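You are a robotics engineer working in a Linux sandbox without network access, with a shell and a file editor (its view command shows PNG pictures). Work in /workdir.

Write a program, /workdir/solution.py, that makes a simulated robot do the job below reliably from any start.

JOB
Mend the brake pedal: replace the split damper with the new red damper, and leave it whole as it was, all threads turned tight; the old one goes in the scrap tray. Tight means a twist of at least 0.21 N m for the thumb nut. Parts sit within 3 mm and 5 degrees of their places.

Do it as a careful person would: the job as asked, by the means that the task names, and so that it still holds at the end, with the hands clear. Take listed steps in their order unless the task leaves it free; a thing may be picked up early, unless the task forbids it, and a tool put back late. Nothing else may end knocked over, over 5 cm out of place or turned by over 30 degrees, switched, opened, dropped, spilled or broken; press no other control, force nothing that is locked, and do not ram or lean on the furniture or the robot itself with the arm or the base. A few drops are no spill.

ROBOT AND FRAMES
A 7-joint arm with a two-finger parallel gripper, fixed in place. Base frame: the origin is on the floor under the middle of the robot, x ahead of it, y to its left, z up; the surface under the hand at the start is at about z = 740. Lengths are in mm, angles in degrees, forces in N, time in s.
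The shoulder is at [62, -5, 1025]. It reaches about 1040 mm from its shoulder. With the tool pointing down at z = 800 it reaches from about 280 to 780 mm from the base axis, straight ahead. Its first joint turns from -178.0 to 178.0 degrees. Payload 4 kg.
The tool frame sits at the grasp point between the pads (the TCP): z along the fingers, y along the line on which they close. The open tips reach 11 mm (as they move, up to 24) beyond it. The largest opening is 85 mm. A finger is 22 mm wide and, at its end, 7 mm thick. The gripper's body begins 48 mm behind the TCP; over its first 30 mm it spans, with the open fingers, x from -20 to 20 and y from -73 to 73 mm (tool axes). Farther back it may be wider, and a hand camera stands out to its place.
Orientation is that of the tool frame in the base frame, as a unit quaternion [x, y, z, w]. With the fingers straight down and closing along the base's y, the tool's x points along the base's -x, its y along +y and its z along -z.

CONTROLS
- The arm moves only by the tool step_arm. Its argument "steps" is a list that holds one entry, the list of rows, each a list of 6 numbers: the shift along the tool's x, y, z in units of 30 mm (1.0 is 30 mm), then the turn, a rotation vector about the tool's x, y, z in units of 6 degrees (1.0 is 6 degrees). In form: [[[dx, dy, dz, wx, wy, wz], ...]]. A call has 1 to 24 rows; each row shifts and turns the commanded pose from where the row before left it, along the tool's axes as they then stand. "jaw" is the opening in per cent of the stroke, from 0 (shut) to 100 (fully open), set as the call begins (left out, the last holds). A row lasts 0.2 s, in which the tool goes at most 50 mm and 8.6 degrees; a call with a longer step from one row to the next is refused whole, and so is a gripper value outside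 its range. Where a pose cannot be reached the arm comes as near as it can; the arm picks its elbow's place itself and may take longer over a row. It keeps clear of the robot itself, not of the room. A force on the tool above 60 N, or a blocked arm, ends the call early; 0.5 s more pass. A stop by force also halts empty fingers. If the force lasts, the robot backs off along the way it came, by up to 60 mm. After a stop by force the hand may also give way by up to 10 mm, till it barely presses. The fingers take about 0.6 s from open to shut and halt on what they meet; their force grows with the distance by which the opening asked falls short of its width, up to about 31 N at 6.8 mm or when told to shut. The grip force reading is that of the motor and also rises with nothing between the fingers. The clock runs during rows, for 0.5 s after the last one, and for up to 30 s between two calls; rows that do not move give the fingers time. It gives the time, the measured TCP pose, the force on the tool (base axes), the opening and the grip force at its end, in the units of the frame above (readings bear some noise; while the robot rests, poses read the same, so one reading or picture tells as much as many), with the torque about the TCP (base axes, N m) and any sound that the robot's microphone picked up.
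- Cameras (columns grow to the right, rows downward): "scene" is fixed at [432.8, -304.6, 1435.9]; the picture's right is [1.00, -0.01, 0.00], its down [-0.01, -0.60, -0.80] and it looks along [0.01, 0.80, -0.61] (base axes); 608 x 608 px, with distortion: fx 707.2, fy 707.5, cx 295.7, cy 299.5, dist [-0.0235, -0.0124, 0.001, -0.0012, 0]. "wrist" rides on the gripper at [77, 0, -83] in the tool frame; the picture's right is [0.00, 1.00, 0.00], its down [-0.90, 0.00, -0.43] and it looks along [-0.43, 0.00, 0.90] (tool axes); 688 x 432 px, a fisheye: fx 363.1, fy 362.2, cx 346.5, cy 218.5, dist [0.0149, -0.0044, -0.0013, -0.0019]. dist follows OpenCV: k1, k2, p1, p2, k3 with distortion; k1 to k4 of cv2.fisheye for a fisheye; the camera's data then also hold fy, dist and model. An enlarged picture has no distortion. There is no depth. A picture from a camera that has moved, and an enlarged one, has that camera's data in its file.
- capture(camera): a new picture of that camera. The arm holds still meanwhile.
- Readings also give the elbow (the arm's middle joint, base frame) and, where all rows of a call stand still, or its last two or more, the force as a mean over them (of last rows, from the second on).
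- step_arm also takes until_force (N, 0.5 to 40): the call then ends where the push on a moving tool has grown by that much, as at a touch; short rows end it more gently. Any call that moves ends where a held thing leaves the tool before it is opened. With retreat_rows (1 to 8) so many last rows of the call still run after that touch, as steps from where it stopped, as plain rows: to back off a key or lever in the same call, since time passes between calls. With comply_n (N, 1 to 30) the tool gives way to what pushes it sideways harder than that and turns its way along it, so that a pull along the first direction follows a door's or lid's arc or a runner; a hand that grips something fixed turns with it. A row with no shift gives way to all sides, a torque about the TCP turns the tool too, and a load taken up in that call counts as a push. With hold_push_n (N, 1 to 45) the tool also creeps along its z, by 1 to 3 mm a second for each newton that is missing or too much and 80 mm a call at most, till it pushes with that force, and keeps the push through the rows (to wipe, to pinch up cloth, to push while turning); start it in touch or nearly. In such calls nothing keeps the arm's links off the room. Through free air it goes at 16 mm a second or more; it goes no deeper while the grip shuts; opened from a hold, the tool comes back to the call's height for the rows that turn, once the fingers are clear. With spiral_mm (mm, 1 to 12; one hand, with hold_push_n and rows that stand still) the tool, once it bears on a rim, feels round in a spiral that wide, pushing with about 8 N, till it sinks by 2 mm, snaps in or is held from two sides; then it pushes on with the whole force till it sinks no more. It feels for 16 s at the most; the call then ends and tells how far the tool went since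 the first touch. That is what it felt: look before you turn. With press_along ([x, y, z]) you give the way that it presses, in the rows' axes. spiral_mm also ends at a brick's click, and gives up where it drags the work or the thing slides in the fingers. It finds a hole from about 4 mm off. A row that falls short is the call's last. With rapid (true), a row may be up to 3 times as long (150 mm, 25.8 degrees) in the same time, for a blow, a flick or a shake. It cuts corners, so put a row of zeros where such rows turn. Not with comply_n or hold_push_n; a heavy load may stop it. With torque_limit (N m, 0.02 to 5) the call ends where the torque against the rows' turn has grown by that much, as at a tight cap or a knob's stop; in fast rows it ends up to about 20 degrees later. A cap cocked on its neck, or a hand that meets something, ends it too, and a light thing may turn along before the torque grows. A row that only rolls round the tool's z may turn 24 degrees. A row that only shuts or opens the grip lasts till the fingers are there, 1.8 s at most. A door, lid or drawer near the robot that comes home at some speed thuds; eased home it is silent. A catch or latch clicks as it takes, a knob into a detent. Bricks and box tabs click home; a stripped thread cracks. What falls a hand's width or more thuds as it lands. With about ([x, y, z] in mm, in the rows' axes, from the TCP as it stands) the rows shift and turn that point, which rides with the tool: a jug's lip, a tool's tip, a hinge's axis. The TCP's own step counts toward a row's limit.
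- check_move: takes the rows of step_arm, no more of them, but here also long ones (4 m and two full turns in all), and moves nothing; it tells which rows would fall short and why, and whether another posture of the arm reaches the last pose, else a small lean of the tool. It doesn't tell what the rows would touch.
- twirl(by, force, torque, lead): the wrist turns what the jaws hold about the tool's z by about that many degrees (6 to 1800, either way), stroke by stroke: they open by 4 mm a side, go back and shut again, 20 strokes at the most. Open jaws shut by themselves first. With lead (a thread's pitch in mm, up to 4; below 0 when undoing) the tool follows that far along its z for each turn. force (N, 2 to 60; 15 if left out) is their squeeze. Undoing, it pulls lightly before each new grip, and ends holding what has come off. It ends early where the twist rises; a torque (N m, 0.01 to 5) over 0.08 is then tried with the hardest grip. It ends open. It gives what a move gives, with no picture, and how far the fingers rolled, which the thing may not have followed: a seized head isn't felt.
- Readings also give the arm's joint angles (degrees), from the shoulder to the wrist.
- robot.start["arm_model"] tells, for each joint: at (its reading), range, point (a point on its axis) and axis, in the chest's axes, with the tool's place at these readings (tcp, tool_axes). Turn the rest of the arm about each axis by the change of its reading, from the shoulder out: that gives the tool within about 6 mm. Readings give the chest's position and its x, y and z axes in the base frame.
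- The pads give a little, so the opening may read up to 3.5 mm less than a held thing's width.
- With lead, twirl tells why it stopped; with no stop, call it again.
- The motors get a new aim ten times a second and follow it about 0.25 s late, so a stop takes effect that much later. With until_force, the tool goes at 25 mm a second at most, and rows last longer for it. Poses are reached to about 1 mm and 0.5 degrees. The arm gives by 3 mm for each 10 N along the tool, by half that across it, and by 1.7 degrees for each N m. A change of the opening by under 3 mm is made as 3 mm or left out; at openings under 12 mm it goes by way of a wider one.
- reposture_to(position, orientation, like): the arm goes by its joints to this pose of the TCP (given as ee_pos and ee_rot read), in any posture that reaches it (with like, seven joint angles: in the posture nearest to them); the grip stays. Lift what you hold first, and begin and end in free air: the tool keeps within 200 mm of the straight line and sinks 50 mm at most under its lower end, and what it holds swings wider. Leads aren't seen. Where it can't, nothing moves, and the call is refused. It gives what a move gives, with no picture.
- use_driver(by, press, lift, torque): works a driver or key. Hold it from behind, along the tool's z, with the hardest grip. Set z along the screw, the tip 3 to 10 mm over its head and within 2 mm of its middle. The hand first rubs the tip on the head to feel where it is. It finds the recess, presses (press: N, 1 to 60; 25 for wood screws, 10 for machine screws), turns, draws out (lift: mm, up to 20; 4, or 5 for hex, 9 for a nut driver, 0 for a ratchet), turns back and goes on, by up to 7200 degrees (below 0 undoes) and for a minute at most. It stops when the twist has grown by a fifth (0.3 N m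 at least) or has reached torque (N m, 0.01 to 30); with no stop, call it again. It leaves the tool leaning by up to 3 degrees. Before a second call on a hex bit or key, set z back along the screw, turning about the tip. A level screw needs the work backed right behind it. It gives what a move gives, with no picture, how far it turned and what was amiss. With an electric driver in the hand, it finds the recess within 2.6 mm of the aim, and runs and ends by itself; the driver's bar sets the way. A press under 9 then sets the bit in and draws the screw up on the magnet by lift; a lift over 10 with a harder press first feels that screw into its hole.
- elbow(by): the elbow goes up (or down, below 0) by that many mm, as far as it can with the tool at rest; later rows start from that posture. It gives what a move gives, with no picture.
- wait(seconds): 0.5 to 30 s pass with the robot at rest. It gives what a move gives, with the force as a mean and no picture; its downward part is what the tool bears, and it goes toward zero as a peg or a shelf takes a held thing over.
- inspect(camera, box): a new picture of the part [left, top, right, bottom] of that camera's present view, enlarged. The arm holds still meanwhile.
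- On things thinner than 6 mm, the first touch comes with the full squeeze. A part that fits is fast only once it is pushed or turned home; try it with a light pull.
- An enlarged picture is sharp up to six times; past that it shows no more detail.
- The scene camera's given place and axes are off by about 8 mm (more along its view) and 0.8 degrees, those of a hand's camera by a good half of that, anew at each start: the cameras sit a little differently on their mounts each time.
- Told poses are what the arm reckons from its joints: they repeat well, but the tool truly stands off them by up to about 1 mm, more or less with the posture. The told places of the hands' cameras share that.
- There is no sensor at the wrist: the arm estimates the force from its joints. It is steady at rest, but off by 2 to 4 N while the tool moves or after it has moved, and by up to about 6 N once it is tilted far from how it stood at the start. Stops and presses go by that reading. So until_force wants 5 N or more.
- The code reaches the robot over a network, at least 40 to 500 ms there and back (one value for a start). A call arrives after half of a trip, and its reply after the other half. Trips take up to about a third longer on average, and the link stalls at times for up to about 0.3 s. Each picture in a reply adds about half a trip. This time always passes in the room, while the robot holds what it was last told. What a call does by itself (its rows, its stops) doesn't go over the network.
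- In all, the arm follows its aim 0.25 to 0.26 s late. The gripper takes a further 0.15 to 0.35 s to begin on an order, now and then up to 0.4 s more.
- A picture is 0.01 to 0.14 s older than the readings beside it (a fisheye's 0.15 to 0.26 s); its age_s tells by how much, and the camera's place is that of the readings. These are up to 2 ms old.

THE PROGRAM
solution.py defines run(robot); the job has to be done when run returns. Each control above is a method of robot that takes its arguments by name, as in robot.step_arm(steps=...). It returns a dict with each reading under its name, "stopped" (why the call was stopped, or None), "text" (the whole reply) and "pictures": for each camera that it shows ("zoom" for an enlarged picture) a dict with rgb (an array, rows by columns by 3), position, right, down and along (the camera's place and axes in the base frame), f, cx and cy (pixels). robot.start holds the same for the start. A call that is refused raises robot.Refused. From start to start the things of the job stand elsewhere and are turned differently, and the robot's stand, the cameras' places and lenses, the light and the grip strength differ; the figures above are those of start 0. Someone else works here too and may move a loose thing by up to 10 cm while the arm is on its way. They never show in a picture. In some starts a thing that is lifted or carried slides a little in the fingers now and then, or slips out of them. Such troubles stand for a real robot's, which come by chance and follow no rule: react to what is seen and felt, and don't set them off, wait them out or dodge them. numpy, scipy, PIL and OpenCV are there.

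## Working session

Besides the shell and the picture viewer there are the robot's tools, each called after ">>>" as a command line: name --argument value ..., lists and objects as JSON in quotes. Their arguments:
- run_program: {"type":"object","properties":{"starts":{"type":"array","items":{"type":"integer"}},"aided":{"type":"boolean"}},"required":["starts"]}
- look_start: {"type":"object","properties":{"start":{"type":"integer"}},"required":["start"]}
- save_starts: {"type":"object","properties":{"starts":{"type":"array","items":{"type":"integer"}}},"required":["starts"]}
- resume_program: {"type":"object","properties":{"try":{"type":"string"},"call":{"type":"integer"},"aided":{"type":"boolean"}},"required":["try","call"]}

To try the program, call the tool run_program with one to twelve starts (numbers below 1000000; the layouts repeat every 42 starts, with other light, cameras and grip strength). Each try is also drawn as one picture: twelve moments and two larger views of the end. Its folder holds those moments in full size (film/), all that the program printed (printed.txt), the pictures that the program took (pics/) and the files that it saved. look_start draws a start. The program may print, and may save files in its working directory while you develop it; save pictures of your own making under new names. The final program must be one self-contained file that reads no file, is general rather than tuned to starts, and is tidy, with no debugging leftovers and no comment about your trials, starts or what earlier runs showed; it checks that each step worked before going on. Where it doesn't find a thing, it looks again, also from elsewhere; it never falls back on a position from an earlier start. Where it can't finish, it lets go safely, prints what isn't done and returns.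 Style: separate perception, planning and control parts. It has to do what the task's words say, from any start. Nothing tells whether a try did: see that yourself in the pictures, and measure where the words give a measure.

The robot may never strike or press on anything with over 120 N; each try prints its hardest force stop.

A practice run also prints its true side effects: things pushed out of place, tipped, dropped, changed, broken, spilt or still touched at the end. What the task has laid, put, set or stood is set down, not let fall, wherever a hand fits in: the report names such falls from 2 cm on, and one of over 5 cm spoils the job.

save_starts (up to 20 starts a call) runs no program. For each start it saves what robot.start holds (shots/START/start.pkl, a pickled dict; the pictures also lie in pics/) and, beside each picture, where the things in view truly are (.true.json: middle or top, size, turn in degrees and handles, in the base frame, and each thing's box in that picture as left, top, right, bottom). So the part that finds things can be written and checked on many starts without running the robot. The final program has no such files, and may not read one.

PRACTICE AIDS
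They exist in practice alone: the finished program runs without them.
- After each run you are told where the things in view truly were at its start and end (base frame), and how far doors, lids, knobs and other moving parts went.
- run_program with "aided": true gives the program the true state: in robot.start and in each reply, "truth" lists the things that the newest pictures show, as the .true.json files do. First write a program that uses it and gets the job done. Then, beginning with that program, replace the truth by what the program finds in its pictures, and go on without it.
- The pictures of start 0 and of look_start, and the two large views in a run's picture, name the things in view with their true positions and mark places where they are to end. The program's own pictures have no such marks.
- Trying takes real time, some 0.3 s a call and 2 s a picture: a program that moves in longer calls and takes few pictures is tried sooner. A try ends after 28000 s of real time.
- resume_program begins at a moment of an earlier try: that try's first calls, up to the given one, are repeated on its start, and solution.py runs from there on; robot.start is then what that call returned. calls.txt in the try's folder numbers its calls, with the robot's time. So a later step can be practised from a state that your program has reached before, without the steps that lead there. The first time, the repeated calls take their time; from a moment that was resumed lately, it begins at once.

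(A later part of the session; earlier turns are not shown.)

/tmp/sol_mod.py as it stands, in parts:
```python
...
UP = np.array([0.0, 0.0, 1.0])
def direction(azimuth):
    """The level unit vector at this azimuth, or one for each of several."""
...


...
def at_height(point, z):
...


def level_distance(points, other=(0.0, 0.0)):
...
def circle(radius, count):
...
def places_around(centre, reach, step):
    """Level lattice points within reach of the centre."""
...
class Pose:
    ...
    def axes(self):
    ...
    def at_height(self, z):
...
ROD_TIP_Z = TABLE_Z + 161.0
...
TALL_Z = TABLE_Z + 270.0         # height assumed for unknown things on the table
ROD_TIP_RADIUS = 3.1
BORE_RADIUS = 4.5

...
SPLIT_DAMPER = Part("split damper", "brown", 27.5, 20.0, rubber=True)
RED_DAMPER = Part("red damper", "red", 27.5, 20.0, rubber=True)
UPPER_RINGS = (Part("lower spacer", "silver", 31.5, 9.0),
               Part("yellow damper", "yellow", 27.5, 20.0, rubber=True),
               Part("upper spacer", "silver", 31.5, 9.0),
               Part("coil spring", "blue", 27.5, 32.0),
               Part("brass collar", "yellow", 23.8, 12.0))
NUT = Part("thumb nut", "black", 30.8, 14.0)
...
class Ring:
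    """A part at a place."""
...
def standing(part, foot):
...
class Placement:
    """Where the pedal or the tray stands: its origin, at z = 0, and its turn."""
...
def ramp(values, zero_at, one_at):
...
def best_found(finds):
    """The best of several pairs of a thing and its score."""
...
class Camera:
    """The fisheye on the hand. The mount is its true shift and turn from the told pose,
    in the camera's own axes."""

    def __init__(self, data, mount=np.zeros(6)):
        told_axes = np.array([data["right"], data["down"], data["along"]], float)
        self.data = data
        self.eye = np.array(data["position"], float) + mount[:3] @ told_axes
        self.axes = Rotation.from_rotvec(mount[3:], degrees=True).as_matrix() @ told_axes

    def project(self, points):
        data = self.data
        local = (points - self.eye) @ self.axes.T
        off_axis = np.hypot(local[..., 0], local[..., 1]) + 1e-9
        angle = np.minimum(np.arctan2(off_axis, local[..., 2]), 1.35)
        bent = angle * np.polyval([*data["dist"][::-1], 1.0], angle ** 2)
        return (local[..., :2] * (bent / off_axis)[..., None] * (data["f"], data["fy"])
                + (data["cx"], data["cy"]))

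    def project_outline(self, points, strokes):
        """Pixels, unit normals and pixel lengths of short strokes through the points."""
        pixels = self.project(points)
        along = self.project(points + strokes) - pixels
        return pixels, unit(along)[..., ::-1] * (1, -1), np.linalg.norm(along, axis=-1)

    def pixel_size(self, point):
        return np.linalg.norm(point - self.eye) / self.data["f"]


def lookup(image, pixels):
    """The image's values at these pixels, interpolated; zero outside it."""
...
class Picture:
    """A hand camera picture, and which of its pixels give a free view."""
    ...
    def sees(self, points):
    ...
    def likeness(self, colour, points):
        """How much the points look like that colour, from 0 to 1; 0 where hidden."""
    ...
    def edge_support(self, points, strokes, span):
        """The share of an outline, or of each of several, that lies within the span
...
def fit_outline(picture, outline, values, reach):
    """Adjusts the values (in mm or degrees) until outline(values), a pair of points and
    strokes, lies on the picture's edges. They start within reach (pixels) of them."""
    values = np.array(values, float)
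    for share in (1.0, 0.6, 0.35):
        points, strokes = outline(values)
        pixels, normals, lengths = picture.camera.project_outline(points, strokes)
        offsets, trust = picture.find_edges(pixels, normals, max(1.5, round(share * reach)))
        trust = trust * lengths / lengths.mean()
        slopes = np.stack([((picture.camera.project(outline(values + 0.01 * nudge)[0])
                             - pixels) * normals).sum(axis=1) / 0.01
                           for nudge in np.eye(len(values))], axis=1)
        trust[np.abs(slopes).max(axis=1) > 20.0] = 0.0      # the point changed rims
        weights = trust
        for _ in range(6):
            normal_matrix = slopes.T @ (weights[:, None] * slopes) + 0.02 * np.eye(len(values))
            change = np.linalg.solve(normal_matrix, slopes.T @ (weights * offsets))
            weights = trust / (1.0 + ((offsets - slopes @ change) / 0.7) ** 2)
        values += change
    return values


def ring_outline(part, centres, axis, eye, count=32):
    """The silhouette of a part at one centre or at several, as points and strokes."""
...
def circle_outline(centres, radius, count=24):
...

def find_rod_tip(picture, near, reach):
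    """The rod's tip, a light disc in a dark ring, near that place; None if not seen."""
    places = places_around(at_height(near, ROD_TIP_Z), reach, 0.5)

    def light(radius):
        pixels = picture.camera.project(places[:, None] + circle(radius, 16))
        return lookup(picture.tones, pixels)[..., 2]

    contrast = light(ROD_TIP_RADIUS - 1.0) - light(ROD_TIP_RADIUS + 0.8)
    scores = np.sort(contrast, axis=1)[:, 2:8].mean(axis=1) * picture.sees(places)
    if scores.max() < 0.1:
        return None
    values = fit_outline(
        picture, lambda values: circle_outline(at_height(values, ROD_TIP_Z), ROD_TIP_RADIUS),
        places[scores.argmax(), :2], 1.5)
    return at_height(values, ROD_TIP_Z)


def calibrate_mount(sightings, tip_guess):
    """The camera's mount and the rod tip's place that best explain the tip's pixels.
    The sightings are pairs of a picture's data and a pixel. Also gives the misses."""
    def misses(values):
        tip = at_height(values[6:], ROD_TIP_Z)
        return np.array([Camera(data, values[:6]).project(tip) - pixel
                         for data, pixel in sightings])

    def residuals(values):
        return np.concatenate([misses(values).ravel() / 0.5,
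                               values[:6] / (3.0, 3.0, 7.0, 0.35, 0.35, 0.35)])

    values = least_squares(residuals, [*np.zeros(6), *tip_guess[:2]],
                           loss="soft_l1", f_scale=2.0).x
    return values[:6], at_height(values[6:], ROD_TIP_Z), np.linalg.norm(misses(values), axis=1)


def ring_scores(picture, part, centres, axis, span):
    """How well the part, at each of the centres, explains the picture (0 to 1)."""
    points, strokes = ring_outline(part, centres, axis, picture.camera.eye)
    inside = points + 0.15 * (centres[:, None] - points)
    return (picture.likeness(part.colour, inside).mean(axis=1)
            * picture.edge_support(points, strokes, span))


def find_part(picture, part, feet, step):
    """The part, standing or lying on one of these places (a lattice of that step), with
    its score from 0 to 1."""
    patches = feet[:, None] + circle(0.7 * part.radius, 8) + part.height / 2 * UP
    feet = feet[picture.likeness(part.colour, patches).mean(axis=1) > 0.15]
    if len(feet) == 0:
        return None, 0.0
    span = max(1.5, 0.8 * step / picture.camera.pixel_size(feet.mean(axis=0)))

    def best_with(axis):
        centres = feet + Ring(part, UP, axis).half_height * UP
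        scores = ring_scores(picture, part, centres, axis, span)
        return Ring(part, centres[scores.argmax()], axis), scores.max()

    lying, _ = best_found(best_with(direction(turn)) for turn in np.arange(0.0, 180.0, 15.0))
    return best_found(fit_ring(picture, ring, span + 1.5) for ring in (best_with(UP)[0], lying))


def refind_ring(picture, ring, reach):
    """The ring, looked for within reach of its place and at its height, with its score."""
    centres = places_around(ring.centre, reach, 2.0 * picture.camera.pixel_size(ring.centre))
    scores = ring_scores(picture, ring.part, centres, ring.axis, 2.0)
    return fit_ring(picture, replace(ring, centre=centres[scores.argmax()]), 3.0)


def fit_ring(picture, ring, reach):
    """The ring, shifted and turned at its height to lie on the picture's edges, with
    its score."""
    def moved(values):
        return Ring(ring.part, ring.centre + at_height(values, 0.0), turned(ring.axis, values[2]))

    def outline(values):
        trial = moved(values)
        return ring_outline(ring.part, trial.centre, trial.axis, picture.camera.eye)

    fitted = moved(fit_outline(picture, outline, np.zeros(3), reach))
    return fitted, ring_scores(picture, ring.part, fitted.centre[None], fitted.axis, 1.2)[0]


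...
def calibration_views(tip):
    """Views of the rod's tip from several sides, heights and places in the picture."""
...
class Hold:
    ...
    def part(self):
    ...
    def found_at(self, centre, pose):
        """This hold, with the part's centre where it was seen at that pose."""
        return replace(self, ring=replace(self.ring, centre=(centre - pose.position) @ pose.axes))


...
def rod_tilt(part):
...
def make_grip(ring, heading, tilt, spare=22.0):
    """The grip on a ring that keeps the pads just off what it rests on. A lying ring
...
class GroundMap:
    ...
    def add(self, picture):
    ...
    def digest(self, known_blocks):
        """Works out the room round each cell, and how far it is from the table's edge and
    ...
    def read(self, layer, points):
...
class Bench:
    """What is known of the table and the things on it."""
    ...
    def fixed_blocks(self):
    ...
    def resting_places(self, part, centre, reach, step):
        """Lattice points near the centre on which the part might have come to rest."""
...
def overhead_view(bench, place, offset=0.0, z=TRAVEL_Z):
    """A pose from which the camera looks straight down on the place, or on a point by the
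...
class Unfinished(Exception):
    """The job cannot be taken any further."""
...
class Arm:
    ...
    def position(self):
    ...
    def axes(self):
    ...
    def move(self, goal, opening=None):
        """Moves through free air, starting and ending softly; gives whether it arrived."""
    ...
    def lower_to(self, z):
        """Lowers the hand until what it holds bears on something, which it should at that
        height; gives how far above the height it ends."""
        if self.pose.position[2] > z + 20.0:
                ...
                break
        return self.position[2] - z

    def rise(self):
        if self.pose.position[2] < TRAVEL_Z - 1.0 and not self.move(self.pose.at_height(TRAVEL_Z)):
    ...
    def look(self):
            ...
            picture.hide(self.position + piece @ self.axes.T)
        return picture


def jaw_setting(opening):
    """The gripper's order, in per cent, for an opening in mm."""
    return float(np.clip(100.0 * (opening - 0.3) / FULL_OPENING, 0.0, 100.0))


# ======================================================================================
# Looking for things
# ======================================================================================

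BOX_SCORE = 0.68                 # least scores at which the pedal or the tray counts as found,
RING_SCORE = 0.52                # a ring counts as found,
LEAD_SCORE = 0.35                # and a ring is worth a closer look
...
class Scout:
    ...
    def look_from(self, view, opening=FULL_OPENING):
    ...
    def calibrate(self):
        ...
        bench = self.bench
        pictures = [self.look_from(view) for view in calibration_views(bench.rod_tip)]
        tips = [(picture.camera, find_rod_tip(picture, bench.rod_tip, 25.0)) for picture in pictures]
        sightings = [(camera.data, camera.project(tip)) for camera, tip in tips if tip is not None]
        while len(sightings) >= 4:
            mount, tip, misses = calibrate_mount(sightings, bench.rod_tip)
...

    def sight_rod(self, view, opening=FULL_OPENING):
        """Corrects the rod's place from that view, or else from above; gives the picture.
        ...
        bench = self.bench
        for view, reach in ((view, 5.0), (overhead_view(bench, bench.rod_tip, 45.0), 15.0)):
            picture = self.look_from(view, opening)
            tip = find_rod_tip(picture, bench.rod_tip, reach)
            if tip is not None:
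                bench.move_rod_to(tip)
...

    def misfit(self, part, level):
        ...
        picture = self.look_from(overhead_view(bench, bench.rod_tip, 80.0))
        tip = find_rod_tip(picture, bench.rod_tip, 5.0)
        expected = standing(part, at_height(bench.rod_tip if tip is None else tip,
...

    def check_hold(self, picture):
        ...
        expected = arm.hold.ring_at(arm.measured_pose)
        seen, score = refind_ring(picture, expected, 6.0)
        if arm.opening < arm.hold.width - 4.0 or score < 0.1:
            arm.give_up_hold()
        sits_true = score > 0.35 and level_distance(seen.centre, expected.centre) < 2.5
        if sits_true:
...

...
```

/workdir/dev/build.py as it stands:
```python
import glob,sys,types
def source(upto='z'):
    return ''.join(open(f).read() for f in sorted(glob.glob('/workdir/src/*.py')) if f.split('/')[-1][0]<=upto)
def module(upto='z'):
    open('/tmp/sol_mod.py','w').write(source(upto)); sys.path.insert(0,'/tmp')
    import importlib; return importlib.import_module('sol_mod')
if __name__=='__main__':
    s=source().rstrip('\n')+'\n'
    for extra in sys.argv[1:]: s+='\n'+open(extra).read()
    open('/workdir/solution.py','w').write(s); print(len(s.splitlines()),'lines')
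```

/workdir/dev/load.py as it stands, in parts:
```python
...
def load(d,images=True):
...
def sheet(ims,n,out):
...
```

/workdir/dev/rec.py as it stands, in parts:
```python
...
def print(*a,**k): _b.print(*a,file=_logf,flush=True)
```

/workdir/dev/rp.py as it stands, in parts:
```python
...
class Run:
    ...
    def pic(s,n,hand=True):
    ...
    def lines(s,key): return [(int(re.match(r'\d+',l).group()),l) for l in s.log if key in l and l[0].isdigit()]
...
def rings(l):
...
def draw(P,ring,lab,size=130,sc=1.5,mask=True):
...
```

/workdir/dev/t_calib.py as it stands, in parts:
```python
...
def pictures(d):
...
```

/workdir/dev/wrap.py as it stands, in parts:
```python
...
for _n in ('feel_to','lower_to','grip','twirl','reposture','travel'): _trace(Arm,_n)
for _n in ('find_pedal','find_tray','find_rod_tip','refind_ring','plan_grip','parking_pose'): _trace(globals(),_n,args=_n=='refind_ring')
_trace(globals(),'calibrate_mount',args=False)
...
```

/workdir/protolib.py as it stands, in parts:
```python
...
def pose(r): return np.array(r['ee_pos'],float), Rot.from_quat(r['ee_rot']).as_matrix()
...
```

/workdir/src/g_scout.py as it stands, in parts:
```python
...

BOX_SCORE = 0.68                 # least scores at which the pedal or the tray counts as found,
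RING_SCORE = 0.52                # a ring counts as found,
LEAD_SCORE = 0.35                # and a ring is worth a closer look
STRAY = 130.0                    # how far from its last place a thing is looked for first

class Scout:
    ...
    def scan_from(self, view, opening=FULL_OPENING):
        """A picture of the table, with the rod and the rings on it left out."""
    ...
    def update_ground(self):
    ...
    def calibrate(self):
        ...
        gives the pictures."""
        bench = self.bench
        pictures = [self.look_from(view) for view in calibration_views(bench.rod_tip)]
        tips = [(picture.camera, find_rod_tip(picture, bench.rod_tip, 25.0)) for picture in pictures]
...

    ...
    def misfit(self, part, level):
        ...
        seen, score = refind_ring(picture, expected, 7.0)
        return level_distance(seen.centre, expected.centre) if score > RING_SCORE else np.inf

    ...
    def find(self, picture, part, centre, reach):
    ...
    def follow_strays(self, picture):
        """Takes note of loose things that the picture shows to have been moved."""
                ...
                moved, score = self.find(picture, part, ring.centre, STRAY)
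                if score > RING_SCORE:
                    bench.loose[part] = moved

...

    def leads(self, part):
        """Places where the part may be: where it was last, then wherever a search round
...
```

View /workdir/view/a.png

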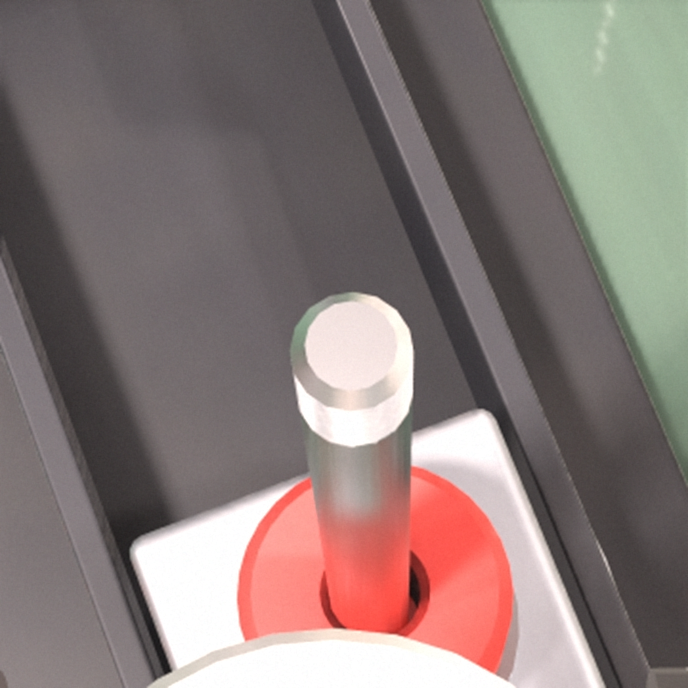

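```bash
cd /workdir && python - <<'E'
p='/workdir/src/d_perception.py'; s=open(p).read()
s=s.replace('''    """The fisheye on the hand. The mount is its true shift and turn from the told pose,
    in the camera's own axes."""''','''    """The fisheye on the hand, or its enlarged and undistorted view. The mount is its true
    shift and turn from the told pose, in the camera's own axes."""''')
s=s.replace('''        off_axis = np.hypot(local[..., 0], local[..., 1]) + 1e-9
''','''        if "dist" not in data:
            return local[..., :2] / local[..., 2:] * data["f"] + (data["cx"], data["cy"])
        off_axis = np.hypot(local[..., 0], local[..., 1]) + 1e-9
''')
a=s.index('def find_rod_tip'); b=s.index('def calibrate_mount')
s=s[:a]+'''def tip_outline(tips):
    """The two edges of the chamfer round the rod's tip, as points and strokes."""
    edges = (circle_outline(tips, ROD_RADIUS - ROD_CHAMFER),
             circle_outline(tips - ROD_CHAMFER * UP, ROD_RADIUS))
    return [np.concatenate(halves, axis=-2) for halves in zip(*edges)]


def find_rod_tip(close_up, near, reach):
    """The rod's tip, an even disc in a chamfer, near that place; None if not seen."""
    step = 0.4
    tips = places_around(at_height(near, ROD_TIP_Z), reach, step)
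    span = step / close_up.camera.pixel_size(at_height(near, ROD_TIP_Z))
    face = close_up.camera.project(tips[:, None] + circle(ROD_RADIUS - ROD_CHAMFER - 0.6, 16))
    evenness = ramp(lookup(close_up.shades, face).std(axis=1).max(axis=1), 0.06, 0.01)
    scores = evenness * close_up.edge_support(*tip_outline(tips), span)
    if scores.max() < 0.45:
        return None
    values = fit_outline(close_up, lambda values: tip_outline(at_height(values, ROD_TIP_Z)),
                         tips[scores.argmax(), :2], span)
    return at_height(values, ROD_TIP_Z)


'''+s[b:]
s=s.replace('''        trust[np.abs(slopes).max(axis=1) > 20.0] = 0.0      # the point changed rims''','''        trust[np.abs(slopes).max(axis=1) > 50.0] = 0.0      # the point changed rims''')
open(p,'w').write(s)
p='/workdir/src/c_models.py'; s=open(p).read()
s=s.replace('ROD_TIP_RADIUS = 3.1\n','ROD_RADIUS, ROD_CHAMFER = 4.0, 1.0\n'); open(p,'w').write(s)
E
cat > /tmp/v.py <<'E'
import sys,pickle; sys.path.insert(0,'dev')
from rp import *
from sol_mod import *
a,z=pickle.load(open('runs/017_start9/zoom1.pkl','rb')); m=np.array([4.06, 1.48, 1.19, 0.46, -0.22, -0.38])
Z=Picture(z,m); t0=time.time(); tip=find_rod_tip(Z,np.array([392.,491,0]),15); print(tip,time.time()-t0,Z.camera.project(tip))
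tips = places_around(at_height(tip, ROD_TIP_Z), 15, .4); span=.4/Z.camera.pixel_size(tip)
face = Z.camera.project(tips[:, None] + circle(2.4, 16)); sd=lookup(Z.shades, face).std(axis=1).max(axis=1); es=Z.edge_support(*tip_outline(tips), span); sc=ramp(sd,.06,.01)*es
i=sc.argmax(); print(sd[i],es[i],sc[level_distance(tips,tip)>1.5].max())
W=Picture(a,m); print(W.camera.project(tip))
im=z['rgb'].copy()
for u,v in Z.camera.project(tip_outline(tip)[0]): cv2.circle(im,(int(u*16),int(v*16)),16,(255,0,255),-1,cv2.LINE_AA,4)
w=cv2.resize(a['rgb'],None,fx=7,fy=7,interpolation=cv2.INTER_CUBIC)
pp=(W.camera.project(tip_outline(tip)[0])+.5)*7-.5
for u,v in pp: cv2.circle(w,(int(u*16),int(v*16)),16,(255,0,255),-1,cv2.LINE_AA,4)
sheet([im[250:450,250:450],cv2.getRectSubPix(w,(200,200),tuple(map(float,pp[:24].mean(0))))],2,'view/a.png')
E
python /tmp/v.py
```

```text
[393.12 490.9  901.  ] 0.15491795539855957 [350.82 346.09]
0.0071615754 0.775005107061773 0.4212284264269031
[337.92 212.27]
```

View /workdir/view/a.png

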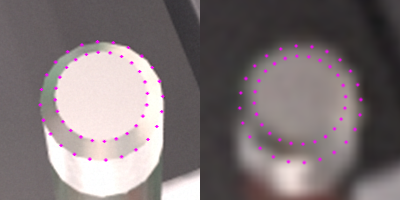

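```bash
cd /workdir && python - <<'E'
p='/workdir/src/d_perception.py'; s=open(p).read()
a=s.index('def ring_scores'); b=s.index('def find_part')
s=s[:a]+'''def ring_scores(picture, part, centres, axis, span):
    """How well the part, at each of the centres, explains the picture (0 to 1). A lying
    part has a plain outline, so it must also stand out from what is round it."""
    points, strokes = ring_outline(part, centres, axis, picture.camera.eye)
    inward = centres[:, None] - points
    scores = (picture.likeness(part.colour, points + 0.15 * inward).mean(axis=1)
              * picture.edge_support(points, strokes, span))
    if abs(axis[2]) < 0.7:
        scores *= 1.0 - 0.6 * picture.likeness(part.colour, points - 0.25 * inward).mean(axis=1)
    return scores


'''+s[b:]
s=s.replace('''def fit_ring(picture, ring, reach):''','''def find_held(picture, ring):
    """Like refind_ring, but what the fingers hide doesn't count against the score."""
    ring, score = refind_ring(picture, ring, 6.0)
    points, _ = ring_outline(ring.part, ring.centre, ring.axis, picture.camera.eye)
    return ring, score / max(0.4, picture.sees(points[:-8]).mean())


def fit_ring(picture, ring, reach):''')
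open(p,'w').write(s)

p='/workdir/src/f_control.py'; s=open(p).read()
s=s.replace('''                break
        return self.position[2] - z
''','''                break
        if self.pose.position[2] < self.position[2] - 1.0:
            self.move(self.pose.at_height(self.position[2]))
        return self.position[2] - z
''')
s=s.replace('''        return picture


def jaw_setting''','''        return picture

    def look_closer(self, picture, place, reach):
        """An enlarged picture of what lies within reach of a place in the present one."""
        size = np.array(picture.free.shape[::-1])
        half = min(reach / picture.camera.pixel_size(place), size.min() / 2)
        middle = np.clip(picture.camera.project(place), half, size - half)
        box = [int(edge) for edge in (*(middle - half), *(middle + half))]
        return Picture(self.robot.inspect(camera="wrist", box=box)["pictures"]["zoom"], self.mount)


def jaw_setting''')
open(p,'w').write(s)

p='/workdir/src/g_scout.py'; s=open(p).read()
s=s.replace('''        pictures = [self.look_from(view) for view in calibration_views(bench.rod_tip)]
        tips = [(picture.camera, find_rod_tip(picture, bench.rod_tip, 25.0)) for picture in pictures]
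        sightings = [(camera.data, camera.project(tip)) for camera, tip in tips if tip is not None]
''','''        pictures, sightings = [], []
        for view in calibration_views(bench.rod_tip):
            pictures.append(self.look_from(view))
            camera, tip = pictures[-1].camera, self.find_tip(pictures[-1], 25.0)
            if tip is not None:
                sightings.append((camera.data, camera.project(tip)))
''')
s=s.replace('''    def sight_rod(self''','''    def find_tip(self, picture, reach):
        near = self.bench.rod_tip
        return find_rod_tip(self.arm.look_closer(picture, near, reach + 8.0), near, reach)

    def sight_rod(self''')
s=s.replace('''        for view, reach in ((view, 5.0), (overhead_view(bench, bench.rod_tip, 45.0), 15.0)):
            picture = self.look_from(view, opening)
            tip = find_rod_tip(picture, bench.rod_tip, reach)
''','''        for view, reach in ((view, 8.0), (overhead_view(bench, bench.rod_tip, 45.0), 20.0)):
            picture = self.look_from(view, opening)
            tip = self.find_tip(picture, reach)
''')
s=s.replace("tip = find_rod_tip(picture, bench.rod_tip, 5.0)","tip = self.find_tip(picture, 8.0)")
s=s.replace("seen, score = refind_ring(picture, expected, 6.0)\n        if arm.opening < arm.hold.width - 4.0 or score < 0.1:","seen, score = find_held(picture, expected)\n        if arm.opening < arm.hold.width - 4.0 or score < 0.15:")
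s=s.replace("sits_true = score > 0.35 and","sits_true = score > 0.4 and")
open(p,'w').write(s)
p='/workdir/dev/wrap.py'; s=open(p).read()
s=s.replace("'refind_ring','plan_grip'","'refind_ring','find_held','plan_grip'"); open(p,'w').write(s)
E
cat > /tmp/v.py <<'E'
import sys,pickle; sys.path.insert(0,'dev')
from rp import *
from sol_mod import *
r=Run('016_start9')
for n,l in r.lines('refind_ring'):
    g=rings(l)[0]
    if g.centre[2]>880: print(n,'%.2f'%find_held(r.pic(n),g)[1],end='; ')
print()
for n,p in zip((46,63,80,97,114,131,150),(NUT,*UPPER_RINGS[::-1],SPLIT_DAMPER)):
    P=r.pic(n); pos,A,w=P.rec['pose']; h=make_grip(standing(p,np.array([500.,0,740])),65.,rod_tilt(p)).hold
    g=Ring(p,pos+A@h.ring.centre,A@h.ring.axis); f,s=find_held(P,g); print(p.name,'%.2f'%s,(f.centre-g.centre)@A)
B=Bench(); B.pedal=Placement(np.array([392.,491,0]),317.); B.tray=Placement(np.array([279.,362,0]),-120.)
for n in (5,7,9): B.ground.add(r.pic(n))
B.ground.digest(B.fixed_blocks())
for n in (5,7,9):
    P=r.pic(n); f,s=find_part(P,RED_DAMPER,B.resting_places(RED_DAMPER,P.camera.eye,550,4.4),4.4); print(f.centre,f.upright,'%.2f'%s)
E
python /tmp/v.py; sed -i 's/S=build.module(.d.)/S=build.module("z")/' dev/t_calib.py; python dev/build.py dev/rec.py dev/wrap.py
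```

```text
170 0.66; 174 0.67; 193 0.49; 215 0.47; 237 0.46; 259 0.49; 281 0.42; 303 0.44; 325 0.44; 
thumb nut 0.63 [ 0.75 -0.09  0.62]
brass collar 0.81 [ 0.54 -0.51  0.45]
coil spring 0.60 [ 0.24 -0.57  0.19]
upper spacer 0.69 [-0.3   0.31 -0.26]
yellow damper 0.71 [ 0.01 -0.49  0.01]
lower spacer 0.56 [-0.51 -0.41 -0.42]
split damper 0.71 [-1.09 -0.14 -0.92]
[339.22 385.41 754.  ] True 0.54
[424.43 229.73 753.75] False 0.69
[264.49 429.36 754.  ] True 0.53
1768 lines
```

```bash
cd /workdir && python - <<'E'
p='/workdir/src/d_perception.py'; s=open(p).read()
a=s.index('def ring_scores'); b=s.index('def refind_ring')
s=s[:a]+'''def ring_scores(picture, part, centres, axis, span):
    """How well the part, at each of the centres, explains the picture (0 to 1)."""
    points, strokes = ring_outline(part, centres, axis, picture.camera.eye)
    inside = points + 0.15 * (centres[:, None] - points)
    return (picture.likeness(part.colour, inside).mean(axis=1)
            * picture.edge_support(points, strokes, span))


def loose_scores(picture, part, centres, axis, span):
    """Like ring_scores, with further marks of a loose part: a standing one shows a dark
    bore, and a lying one stands out from what is round it."""
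    if abs(axis[2]) > 0.7:
        tops = centres[:, None] + part.height / 2 * UP
        face, bore = (lookup(picture.tones, picture.camera.project(tops + circle(radius, 8)))[..., 2]
                      for radius in (0.65 * part.radius, 1.2))
        marks = 0.5 + 0.5 * ramp(np.sort(face, axis=1)[:, 1] - bore.mean(axis=1), 0.02, 0.25)
    else:
        points, _ = ring_outline(part, centres, axis, picture.camera.eye)
        outside = points + 0.25 * (points - centres[:, None])
        marks = 1.0 - 0.6 * picture.likeness(part.colour, outside).mean(axis=1)
    return marks * ring_scores(picture, part, centres, axis, span)


def find_part(picture, part, feet, step):
    """The part, standing or lying on one of these places (a lattice of that step), with
    its score from 0 to 1."""
    patches = feet[:, None] + circle(0.8 * part.radius, 8) + part.height / 2 * UP
    feet = feet[picture.likeness(part.colour, patches).mean(axis=1) > 0.15]
    if len(feet) == 0:
        return None, 0.0
    span = max(1.5, 0.8 * step / picture.camera.pixel_size(feet.mean(axis=0)))

    def best_with(axis):
        centres = feet + Ring(part, UP, axis).half_height * UP
        scores = loose_scores(picture, part, centres, axis, span)
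        return Ring(part, centres[scores.argmax()], axis), scores.max()

    lying, _ = best_found(best_with(direction(turn)) for turn in np.arange(0.0, 180.0, 15.0))
    fits = [fit_ring(picture, ring, span + 1.5) for ring in (best_with(UP)[0], lying)]
    return best_found((ring, loose_scores(picture, part, ring.centre[None], ring.axis, 1.2)[0])
                      for ring in fits)


'''+s[b:]
s=s.replace('''    return fit_ring(picture, replace(ring, centre=centres[scores.argmax()]), 3.0)
''','''    ring = fit_ring(picture, replace(ring, centre=centres[scores.argmax()]), 3.0)
    return ring, ring_scores(picture, ring.part, ring.centre[None], ring.axis, 1.2)[0]
''')
s=s.replace('''    """The ring, shifted and turned at its height to lie on the picture's edges, with
    its score."""''','''    """The ring, shifted and turned at its height to lie on the picture's edges."""''')
s=s.replace('''    fitted = moved(fit_outline(picture, outline, np.zeros(3), reach))
    return fitted, ring_scores(picture, ring.part, fitted.centre[None], fitted.axis, 1.2)[0]
''','''    return moved(fit_outline(picture, outline, np.zeros(3), reach))
''')
open(p,'w').write(s)
p='/workdir/src/e_planning.py'; s=open(p).read()
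s=s.replace('''        """This hold, with the part's centre where it was seen at that pose."""
        return replace(self, ring=replace(self.ring, centre=(centre - pose.position) @ pose.axes))''','''        """This hold, with the part where it was seen at that pose, midway between the pads."""
        in_tool = (centre - pose.position) @ pose.axes * (1.0, 0.0, 1.0)
        return replace(self, ring=replace(self.ring, centre=in_tool))''')
open(p,'w').write(s)
p='/workdir/src/g_scout.py'; s=open(p).read()
s=s.replace("sits_true = score > 0.4 and","sits_true = score > 0.3 and").replace("or score < 0.15:","or score < 0.1:").replace("RING_SCORE = 0.52 ","RING_SCORE = 0.45 ")
open(p,'w').write(s)
E
cat > /tmp/v.py <<'E'
import sys,pickle; sys.path.insert(0,'dev')
from rp import *
from sol_mod import *
r=Run('016_start9')
B=Bench(); B.pedal=Placement(np.array([392.,491,0]),317.); B.tray=Placement(np.array([279.,362,0]),-120.)
for n in (5,7,9): B.ground.add(r.pic(n))
B.ground.digest(B.fixed_blocks())
for n in (5,7,9,158):
    P=r.pic(n); f,s=find_part(P,RED_DAMPER,B.resting_places(RED_DAMPER,P.camera.eye,550 if n<100 else 100,4.4),4.4); print(f.centre,f.upright,'%.2f'%s)
B.stack=[]
for n,l in r.lines(' find ')[3:13]:
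    g=rings(l)[0]; P=r.pic(n); f,s=find_part(P,g.part,B.resting_places(g.part,g.centre,12,3.),3.)
    feet=B.resting_places(g.part,g.centre,250,3.); f2,s2=find_part(P,g.part,feet[level_distance(feet,g.centre)>30],3.)
    print(g.part.name,f.upright,'%.2f'%s,l[-6:],' other %.2f'%s2,f2 and (f2.centre.round(),f2.upright))
import t_calib as T
for d in ['runs/015_start%d'%i for i in (0,3,13,20,25,38)]+['runs/014_start5']:
    R=T.pictures(d); Tr={t['name']:t for t in R[0]['truth'] if 'centre' in t}; red=np.array(Tr['red damper']['centre']); out=[]
    for q in R:
        if q.get('label') in('survey','red') and q['call']=='capture':
            P=T.pic(q); z=749 if red[2]>756 else 740
            if not P.sees(red): continue
            ring,s=find_part(P,RED_DAMPER,places_around(np.r_[red[:2],z],25,3.5),3.5); out.append('%s %.2f %s'%(q['label'][0],s,ring and ring.upright))
    print(d,out)
E
python /tmp/v.py; python dev/build.py dev/rec.py dev/wrap.py
```

```text
[427.32 229.44 750.  ] True 0.78
[424.43 229.73 753.75] False 0.69
[333.77 385.79 757.75] False 0.42
[340.89 385.25 754.  ] True 0.53
red damper True 0.79 0.79)   other 0.38 (array([343., 383., 758.]), np.False_)
thumb nut True 0.64 0.64)   other 0.45 (array([636., 448., 755.]), np.False_)
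brass collar True 0.74 0.74)   other 0.28 (array([393., 532., 755.]), np.True_)
coil spring True 0.71 0.71)   other 0.00 None
upper spacer True 0.75 0.75)   other 0.41 (array([627., 422., 756.]), np.False_)
yellow damper True 0.81 0.81)   other 0.00 None
lower spacer True 0.84 0.84)   other 0.44 (array([279., 688., 744.]), np.True_)
split damper True 0.62 0.62)   other 0.29 (array([214., 337., 758.]), np.False_)
red damper True 0.79 0.79)   other 0.64 (array([277., 361., 754.]), np.True_)
lower spacer True 0.84 0.84)   other 0.44 (array([278., 687., 744.]), np.True_)
runs/015_start0 ['s 0.75 True', 's 0.83 True', 'r 0.79 True']
runs/015_start3 ['s 0.80 True']
runs/015_start13 ['s 0.79 True', 's 0.49 True']
runs/015_start20 ['s 0.54 False', 's 0.84 True', 'r 0.86 True']
runs/015_start25 ['s 0.76 False', 's 0.77 False', 'r 0.76 False']
runs/015_start38 ['s 0.80 True', 's 0.60 False', 'r 0.78 True']
runs/014_start5 ['s 0.74 True', 'r 0.74 True']
1781 lines
```

```bash
cd /workdir && python - <<'E'
p='/workdir/src/g_scout.py'; s=open(p).read()
a=s.index('BOX_SCORE'); b=s.index('STRAY =')
s=s[:a]+'''BOX_SCORE = 0.68                 # least scores at which the pedal or the tray counts as found,
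SURE_SCORE = 0.57                # a ring is beyond doubt,
FAIR_SCORE = 0.38                # and a ring is likely
'''+s[b:]
s=s.replace("if score > RING_SCORE else np.inf","if score > FAIR_SCORE else np.inf")
s=s.replace('''                if score > RING_SCORE:
                    bench.loose[part] = moved''','''                if score > SURE_SCORE:
                    bench.loose[part] = moved''')
a=s.index('        bench = self.bench\n        for place in self.leads'); b=s.index('    def leads')
s=s[:a]+'''        finds = [(None, 0.0)]
        for place in self.leads(part):
            picture = self.scan_from(overhead_view(self.bench, place, 20.0))
            self.follow_strays(picture)
            finds += [self.find(picture, part, place, reach) for reach in (12.0, STRAY)]
            if best_found(finds)[1] > SURE_SCORE:
                break
        ring, score = best_found(finds)
        if score < FAIR_SCORE:
            raise Unfinished(f"the {part.name} was not found")
        self.bench.loose[part] = ring
        self.update_ground()
        return ring

'''+s[b:]
s=s.replace("LEAD_SCORE","FAIR_SCORE")
open(p,'w').write(s)
p='/workdir/src/h_job.py'; s=open(p).read(); s=s.replace("LEAD_SCORE","FAIR_SCORE"); open(p,'w').write(s)
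E
grep -n "RING_SCORE" src/*; python dev/build.py dev/rec.py dev/wrap.py && python -c "import solution"; rm -f log.txt
```

```text
1783 lines
```

>>> run_program --starts '[0]' --aided true

```text
start 0: the program ran to its end; ended at 1181 s after 402 calls; force stops 0; side effects: none; picture: runs/018_start0/film.png
truly, at the start (base frame, mm): brake pedal middle [370.0, 596.0, 820.0], turned -48.0 degrees; red damper middle [532.0, 275.0, 750.0], turned -37.0 degrees; spacer middle [442.0, 515.0, 810.0], turned -48.0 degrees; yellow damper middle [442.0, 515.0, 825.0], turned -48.0 degrees; spacer middle [442.0, 515.0, 839.0], turned -48.0 degrees; coil spring middle [442.0, 515.0, 860.0], turned -48.0 degrees; brass collar middle [442.0, 515.0, 882.0], turned -48.0 degrees; thumb nut middle [442.0, 515.0, 895.0], turned -48.0 degrees; split damper middle [442.0, 515.0, 796.0], turned -48.0 degrees; scrap tray top [601.0, 213.0, 744.0], turned 107.0 degrees; scrap tray middle [601.0, 213.0, 752.0], turned 107.0 degrees
truly, at the end (base frame, mm): brake pedal middle [370.0, 596.0, 820.0], turned -48.0 degrees; red damper middle [442.0, 515.0, 796.0], turned 115.0 degrees; spacer middle [442.0, 515.0, 810.0], turned -49.0 degrees; yellow damper middle [442.0, 515.0, 825.0], turned -66.0 degrees; spacer middle [442.0, 515.0, 839.0], turned -49.0 degrees; coil spring middle [442.0, 515.0, 860.0], turned -49.0 degrees; brass collar middle [443.0, 515.0, 882.0], turned -48.0 degrees; thumb nut middle [442.0, 515.0, 895.0], turned -76.0 degrees; split damper middle [602.0, 217.0, 754.0], turned -64.0 degrees; scrap tray top [604.0, 214.0, 744.0], turned 106.0 degrees
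Trying again: the thumb nut has shifted in the fingers.
The brake pedal is mended.
```

```bash
cd /workdir; cp solution.py dev/good_018.py; L=runs/018_start0/log.txt; grep -E "calibrate_mount|misfit|check_hold|find_held|DETOUR|twirl" $L | cut -c1-175; echo; sed -n '/> fit red/,/> thread/p' $L | cut -c1-190; sed -n '/> screw_nut_on/,$p' $L | grep -v -E "travel|find_tray" | cut -c1-170 | head -40
```

```text
31   calibrate_mount  -> ([1.91, 0.19, -3.94, -0.11, 0.09, -0.56], [441.52, 514.87, 901.0], [0.3, 0.46, 0.17, 0.39, 0.41, 0.1, 0.21]) 
41   twirl -1080.00, 0.60 -> (840.00, ) | pos [441.5, 515.3, 916.5] w 48.1 gf 0.1 F [-1, -1, 1] q [39, 58, -44, 47, 36, 85, 164]
42   twirl -1080.00, 0.60 -> (710.00, ) | pos [441.7, 515.3, 919.4] w 48.1 gf 0.1 F [1, -1, 0] q [40, 57, -39, 48, 32, 83, 156]
43   twirl -1080.00, 0.60 -> (720.00, it has come off its thread and is still held) | pos [442.3, 514.9, 926.0] w 31.9 gf 31.2 F [-1, 0, -1] q [41, 56, -38, 47, 31, 84, 156]
   DETOUR (P[532.8, 249.9, 950.0] sw67 t0, P[523.7, 281.8, 950.0] sw-67 t0, P[523.7, 281.8, 950.0] sw-67 t40)
   DETOUR (P[524.5, 281.5, 950.0] sw-67 t0, P[463.0, 469.1, 950.0] sw68 t0, P[463.0, 469.1, 950.0] sw68 t40)
196    find_held  -> (red damper[458.7, 477.5, 932.1], 0.61) 
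196   check_hold  -> True 
200    find_held  -> (red damper[441.8, 514.6, 900.9], 0.61) 
200   check_hold  -> True 
209  misfit red damper, 0 -> 1.48 
222    find_held  -> (lower spacer[457.7, 478.3, 928.9], 0.35) 
222   check_hold  -> True 
233  misfit lower spacer, 1 -> 2.42 
246    find_held  -> (yellow damper[458.3, 478.0, 932.3], 0.58) 
246   check_hold  -> True 
250    find_held  -> (yellow damper[442.1, 515.2, 901.2], 0.64) 
250   check_hold  -> True 
258  misfit yellow damper, 2 -> 1.19 
271    find_held  -> (upper spacer[458.3, 477.5, 928.4], 0.33) 
271   check_hold  -> True 
282  misfit upper spacer, 3 -> 1.69 
301    find_held  -> (coil spring[458.1, 478.1, 937.1], 0.52) 
301   check_hold  -> True 
312  misfit coil spring, 4 -> 0.67 
325    find_held  -> (brass collar[458.6, 478.4, 928.9], 0.72) 
325   check_hold  -> True 
336  misfit brass collar, 5 -> 0.49 
349     find_held  -> (thumb nut[457.4, 481.3, 931.2], 0.35) 
349    check_hold  -> False 
373     find_held  -> (thumb nut[458.4, 477.3, 931.6], 0.66) 
373    check_hold  -> True 
383   misfit thumb nut, 6 -> 1.79 
389  twirl 1080.00, 0.35 -> (950.00, ) | pos [442.3, 514.9, 916.1] w 47.3 gf 0.0 F [0, -1, 0] q [63, 53, 27, 50, -22, 81, -159]
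390  twirl 1080.00, 0.35 -> (720.00, ) | pos [442.1, 514.5, 913.9] w 46.7 gf 0.1 F [-2, 0, 1] q [62, 53, 25, 50, -21, 80, -160]
391  twirl 1080.00, 0.35 -> (476.00, the twist at the wrist rose to the torque asked for) | pos [441.6, 514.7, 912.9] w 45.5 gf 0.2 F [0, 0, 1] q [54, 52, 3, 50, -4, 78, -62]
392  twirl 1080.00, 0.35 -> (22.00, the twist at the wrist rose to the torque asked for) | pos [441.5, 515.6, 912.8] w 47.6 gf 0.0 F [0, 0, 1] q [56, 52, 8, 49, -8, 79, -85]
393  twirl 1080.00, 0.35 -> (1.00, the twist at the wrist rose to the torque asked for) | pos [441.6, 515.5, 912.8] w 45.5 gf 0.1 F [-1, 2, 2] q [56, 52, 9, 49, -8, 79, -87]
400  misfit thumb nut, 6 -> 0.43 

177> fit red damper t=567
177 > pick_up red damper t=567
177  > locate red damper t=567
178    travel P[532.8, 249.9, 950.0] sw67 t40, 85.00 -> None | pos [532.8, 250.1, 950.0] w 85.3 gf 0.0 F [1, 2, 3] q [-7, 35, -20, 93, -37, 54, 106]
179    find_tray  -> (Pl[592.2, 240.6] 107.6, 0.66) 
179    find red damper, [531.73, 275.54, 750.0], 12.00 -> (red damper[531.2, 275.6, 750.0], 0.77) 
179    find red damper, [531.73, 275.54, 750.0], 130.00 -> (red damper[531.2, 275.6, 750.0], 0.77) 
179   plan_grip  -> Grip(P[523.7, 281.8, 767.8] sw-67 t40 o50) 
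   DETOUR (P[532.8, 249.9, 950.0] sw67 t0, P[523.7, 281.8, 950.0] sw-67 t0, P[523.7, 281.8, 950.0] sw-67 t40)
184   travel P[523.7, 281.8, 837.8] sw-67 t40, 49.50 -> None | pos [523.1, 281.4, 837.4] w 49.3 gf 0.1 F [0, 1, 0] q [81, 56, 49, 94, 2, 41, -90]
185   refind_ring red damper[531.2, 275.6, 750.0], 6.00 -> (red damper[532.0, 275.3, 750.0], 0.79) 
185   plan_grip  -> Grip(P[524.5, 281.5, 767.8] sw-67 t40 o50) 
186   travel P[524.5, 281.5, 812.8] sw-67 t40, 49.50 -> None | pos [523.4, 281.1, 812.7] w 49.3 gf 0.0 F [0, 0, 2] q [80, 58, 48, 94, 1, 39, -91]
187   feel_to 767.77, 7.00, 5.00 -> False | pos [524.7, 281.6, 767.7] w 49.3 gf 0.1 F [1, 0, 0] q [79, 63, 46, 94, 0, 35, -93]
189   grip  -> True | pos [524.4, 282.1, 768.5] w 26.4 gf 3.0 F [0, 2, 0] q [79, 63, 46, 94, 0, 35, -92]
190 > thread  t=598
336> screw_nut_on  t=856
336 > fit thumb nut t=856
336  > pick_up thumb nut t=856
336   > locate thumb nut t=856
338     find thumb nut, [340.53, 474.85, 747.0], 12.00 -> (thumb nut[340.5, 475.1, 747.0], 0.63) 
338     find thumb nut, [340.53, 474.85, 747.0], 130.00 -> (thumb nut[340.4, 475.0, 747.0], 0.63) 
338    plan_grip  -> Grip(P[340.4, 475.0, 765.2] sw65 t0 o53) 
341    refind_ring thumb nut[340.4, 475.0, 747.0], 6.00 -> (thumb nut[341.0, 474.5, 747.0], 0.55) 
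341    plan_grip  -> Grip(P[341.0, 474.5, 765.2] sw65 t0 o53) 
343    feel_to 765.17, 7.00, 5.00 -> False | pos [341.1, 474.3, 764.8] w 52.8 gf 0.1 F [0, -2, 0] q [54, 51, -9, 83, 9, 46, 53]
345    grip  -> True | pos [341.2, 474.5, 765.2] w 31.6 gf 30.9 F [0, -2, 0] q [54, 51, -9, 83, 9, 46, 53]
346  > thread  t=877
346   > sight_rod  t=877
349     find_rod_tip  -> [442.18, 514.88, 901.0] 
349      refind_ring thumb nut[459.4, 478.2, 931.2], 6.00 -> (thumb nut[457.4, 481.3, 931.2], 0.24) 
349     find_held  -> (thumb nut[457.4, 481.3, 931.2], 0.35) 
349    check_hold  -> False 
Trying again: the thumb nut has shifted in the fingers.
349> park  t=880
349  parking_pose  -> ([342.18, 474.88, 740.0], P[342.2, 474.9, 765.2] sw65 t0) 
351  is_bare [342.18, 474.88, 740.0] -> True 
351 > set_down P[342.2, 474.9, 765.2] sw65 t0 t=884
354    feel_to 761.17, 6.00, 1.50 -> True | pos [341.7, 475.2, 770.9] w 31.6 gf 30.5 F [-1, 0, 2] q [54, 51, -9, 83, 10, 48, 53]
355    feel_to 761.17, 9.00, 1.50 -> True | pos [341.8, 475.3, 770.8] w 31.6 gf 31.0 F [-2, 1, 1] q [54, 51, -9, 83, 10, 48, 53]
355   lower_to 765.17 -> 5.63 | pos [341.8, 475.3, 770.8] w 31.6 gf 31.0 F [-2, 1, 1] q [54, 51, -9, 83, 10, 48, 53]
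358  > locate thumb nut t=900
360    find thumb nut, [342.18, 474.88, 747.0], 12.00 -> (thumb nut[340.5, 475.6, 747.0], 0.63) 
360    find thumb nut, [342.18, 474.88, 747.0], 130.00 -> (thumb nut[340.5, 475.6, 747.0], 0.63) 
360> screw_nut_on  t=903
360 > fit thumb nut t=903
360  > pick_up thumb nut t=903
360   > locate thumb nut t=903
362     find thumb nut, [340.55, 475.58, 747.0], 12.00 -> (thumb nut[340.5, 475.4, 747.0], 0.61) 
362     find thumb nut, [340.55, 475.58, 747.0], 130.00 -> (thumb nut[340.5, 475.4, 747.0], 0.61) 
362    plan_grip  -> Grip(P[340.5, 475.4, 765.2] sw65 t0 o53) 
365    refind_ring thumb nut[340.5, 475.4, 747.0], 6.00 -> (thumb nut[340.9, 475.4, 747.0], 0.54) 
365    plan_grip  -> Grip(P[340.9, 475.4, 765.2] sw65 t0 o53) 
367    feel_to 765.17, 7.00, 5.00 -> False | pos [340.5, 475.5, 765.1] w 52.5 gf 0.1 F [0, -2, 1] q [54, 51, -9, 83, 9, 47, 54]
369    grip  -> True | pos [340.6, 475.5, 765.3] w 31.6 gf 30.7 F [-1, -2, 1] q [54, 51, -9, 83, 9, 47, 54]
370  > thread  t=923
```

View /workdir/runs/018_start0/film.png

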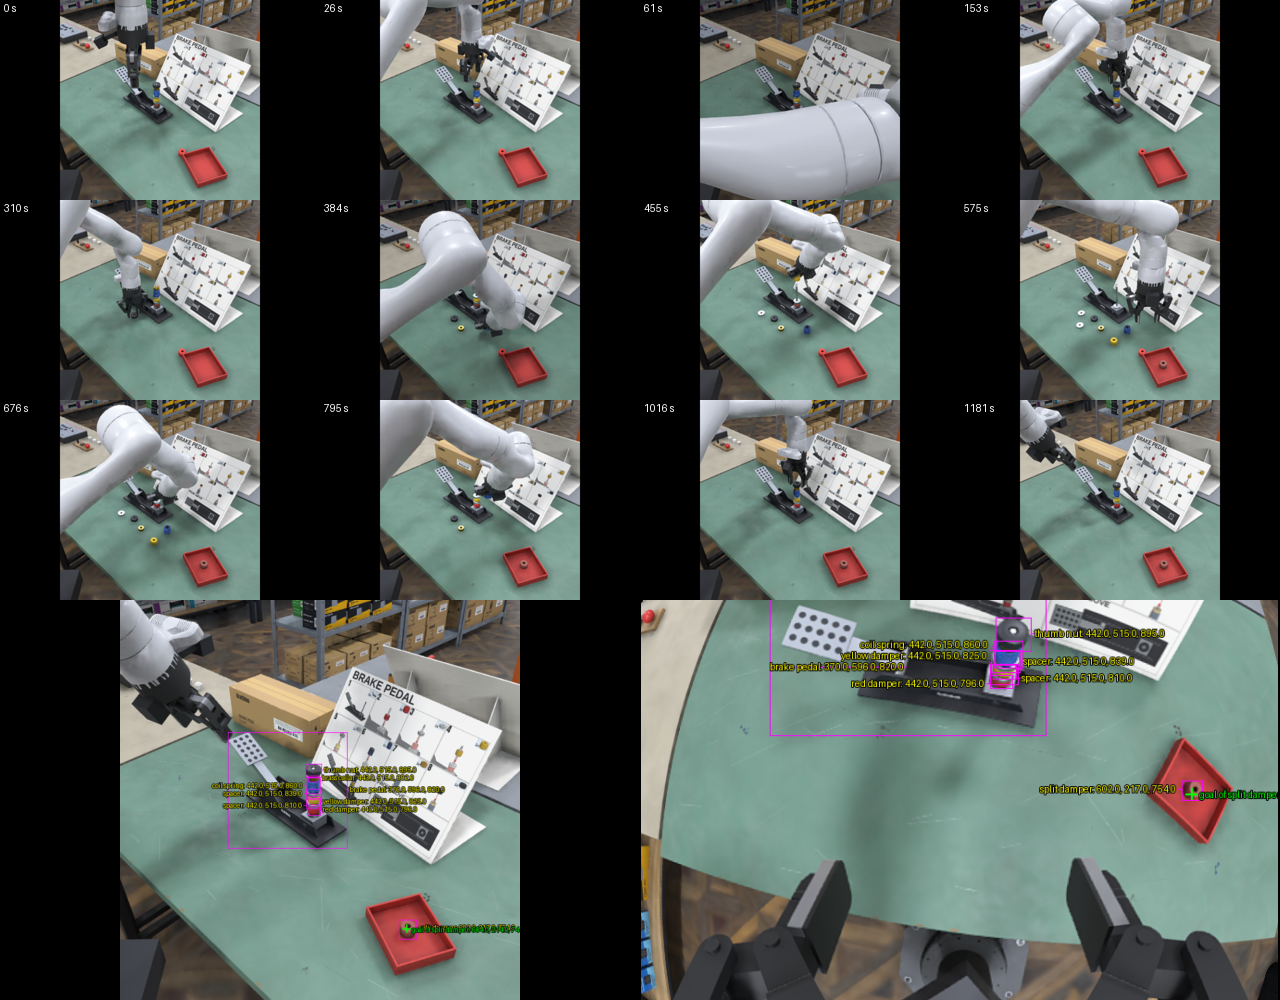

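```bash
cd /workdir && cat > /tmp/v.py <<'E'
import sys,pickle; sys.path.insert(0,'dev')
from rp import *
from sol_mod import *
r=Run('018_start0'); ims=[]
for n,l in r.lines('refind_ring'):
    e,g=rings(l)
    if g.centre[2]>780 and (g.centre[2]<900 or g.part.colour in('silver','black')):
        P=r.pic(n); held=g.centre[2]>900
        pts,st=ring_outline(g.part,g.centre,g.axis,P.camera.eye); c=P.likeness(g.part.colour,pts+.15*(g.centre-pts)).mean(); es=P.edge_support(pts,st,1.2)
        ims.append(draw(P,g,'%d c%.2f e%.2f'%(n,c,es),*((130,1.5) if held else (78,2.5)))); print(n,g.part.name,(g.centre-e.centre)[:2],l[-6:])
sheet(ims,6,'view/a.png')
P=r.pic(179); print([ (t['name'],t['centre']) for n in (176,179,185,196) for t in r.pic(n).rec['truth'] if 'tray' in t['name'] and 'centre' in t])
E
python /tmp/v.py
```

```text
209 red damper [-1.4  0.5] 0.71) 
222 lower spacer [-0.9  0.5] 0.23) 
233 lower spacer [-1.6  1.8] 0.75) 
258 yellow damper [-1.   0.7] 0.80) 
271 upper spacer [-0.7 -0.5] 0.23) 
282 upper spacer [-1.   1.3] 0.79) 
312 coil spring [-0.6  0.1] 0.68) 
336 brass collar [0.1 0.5] 0.74) 
349 thumb nut [-2.   3.1] 0.24) 
373 thumb nut [-0.2 -0.6] 0.43) 
383 thumb nut [-0.8 -1.6] 0.51) 
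400 thumb nut [-0.4  0.2] 0.59) 
[('scrap tray', [601.0, 213.0, 752.0]), ('scrap tray', [601.0, 213.0, 752.0]), ('scrap tray', [601.0, 213.0, 752.0]), ('scrap tray', [604.0, 214.0, 752.0])]
```

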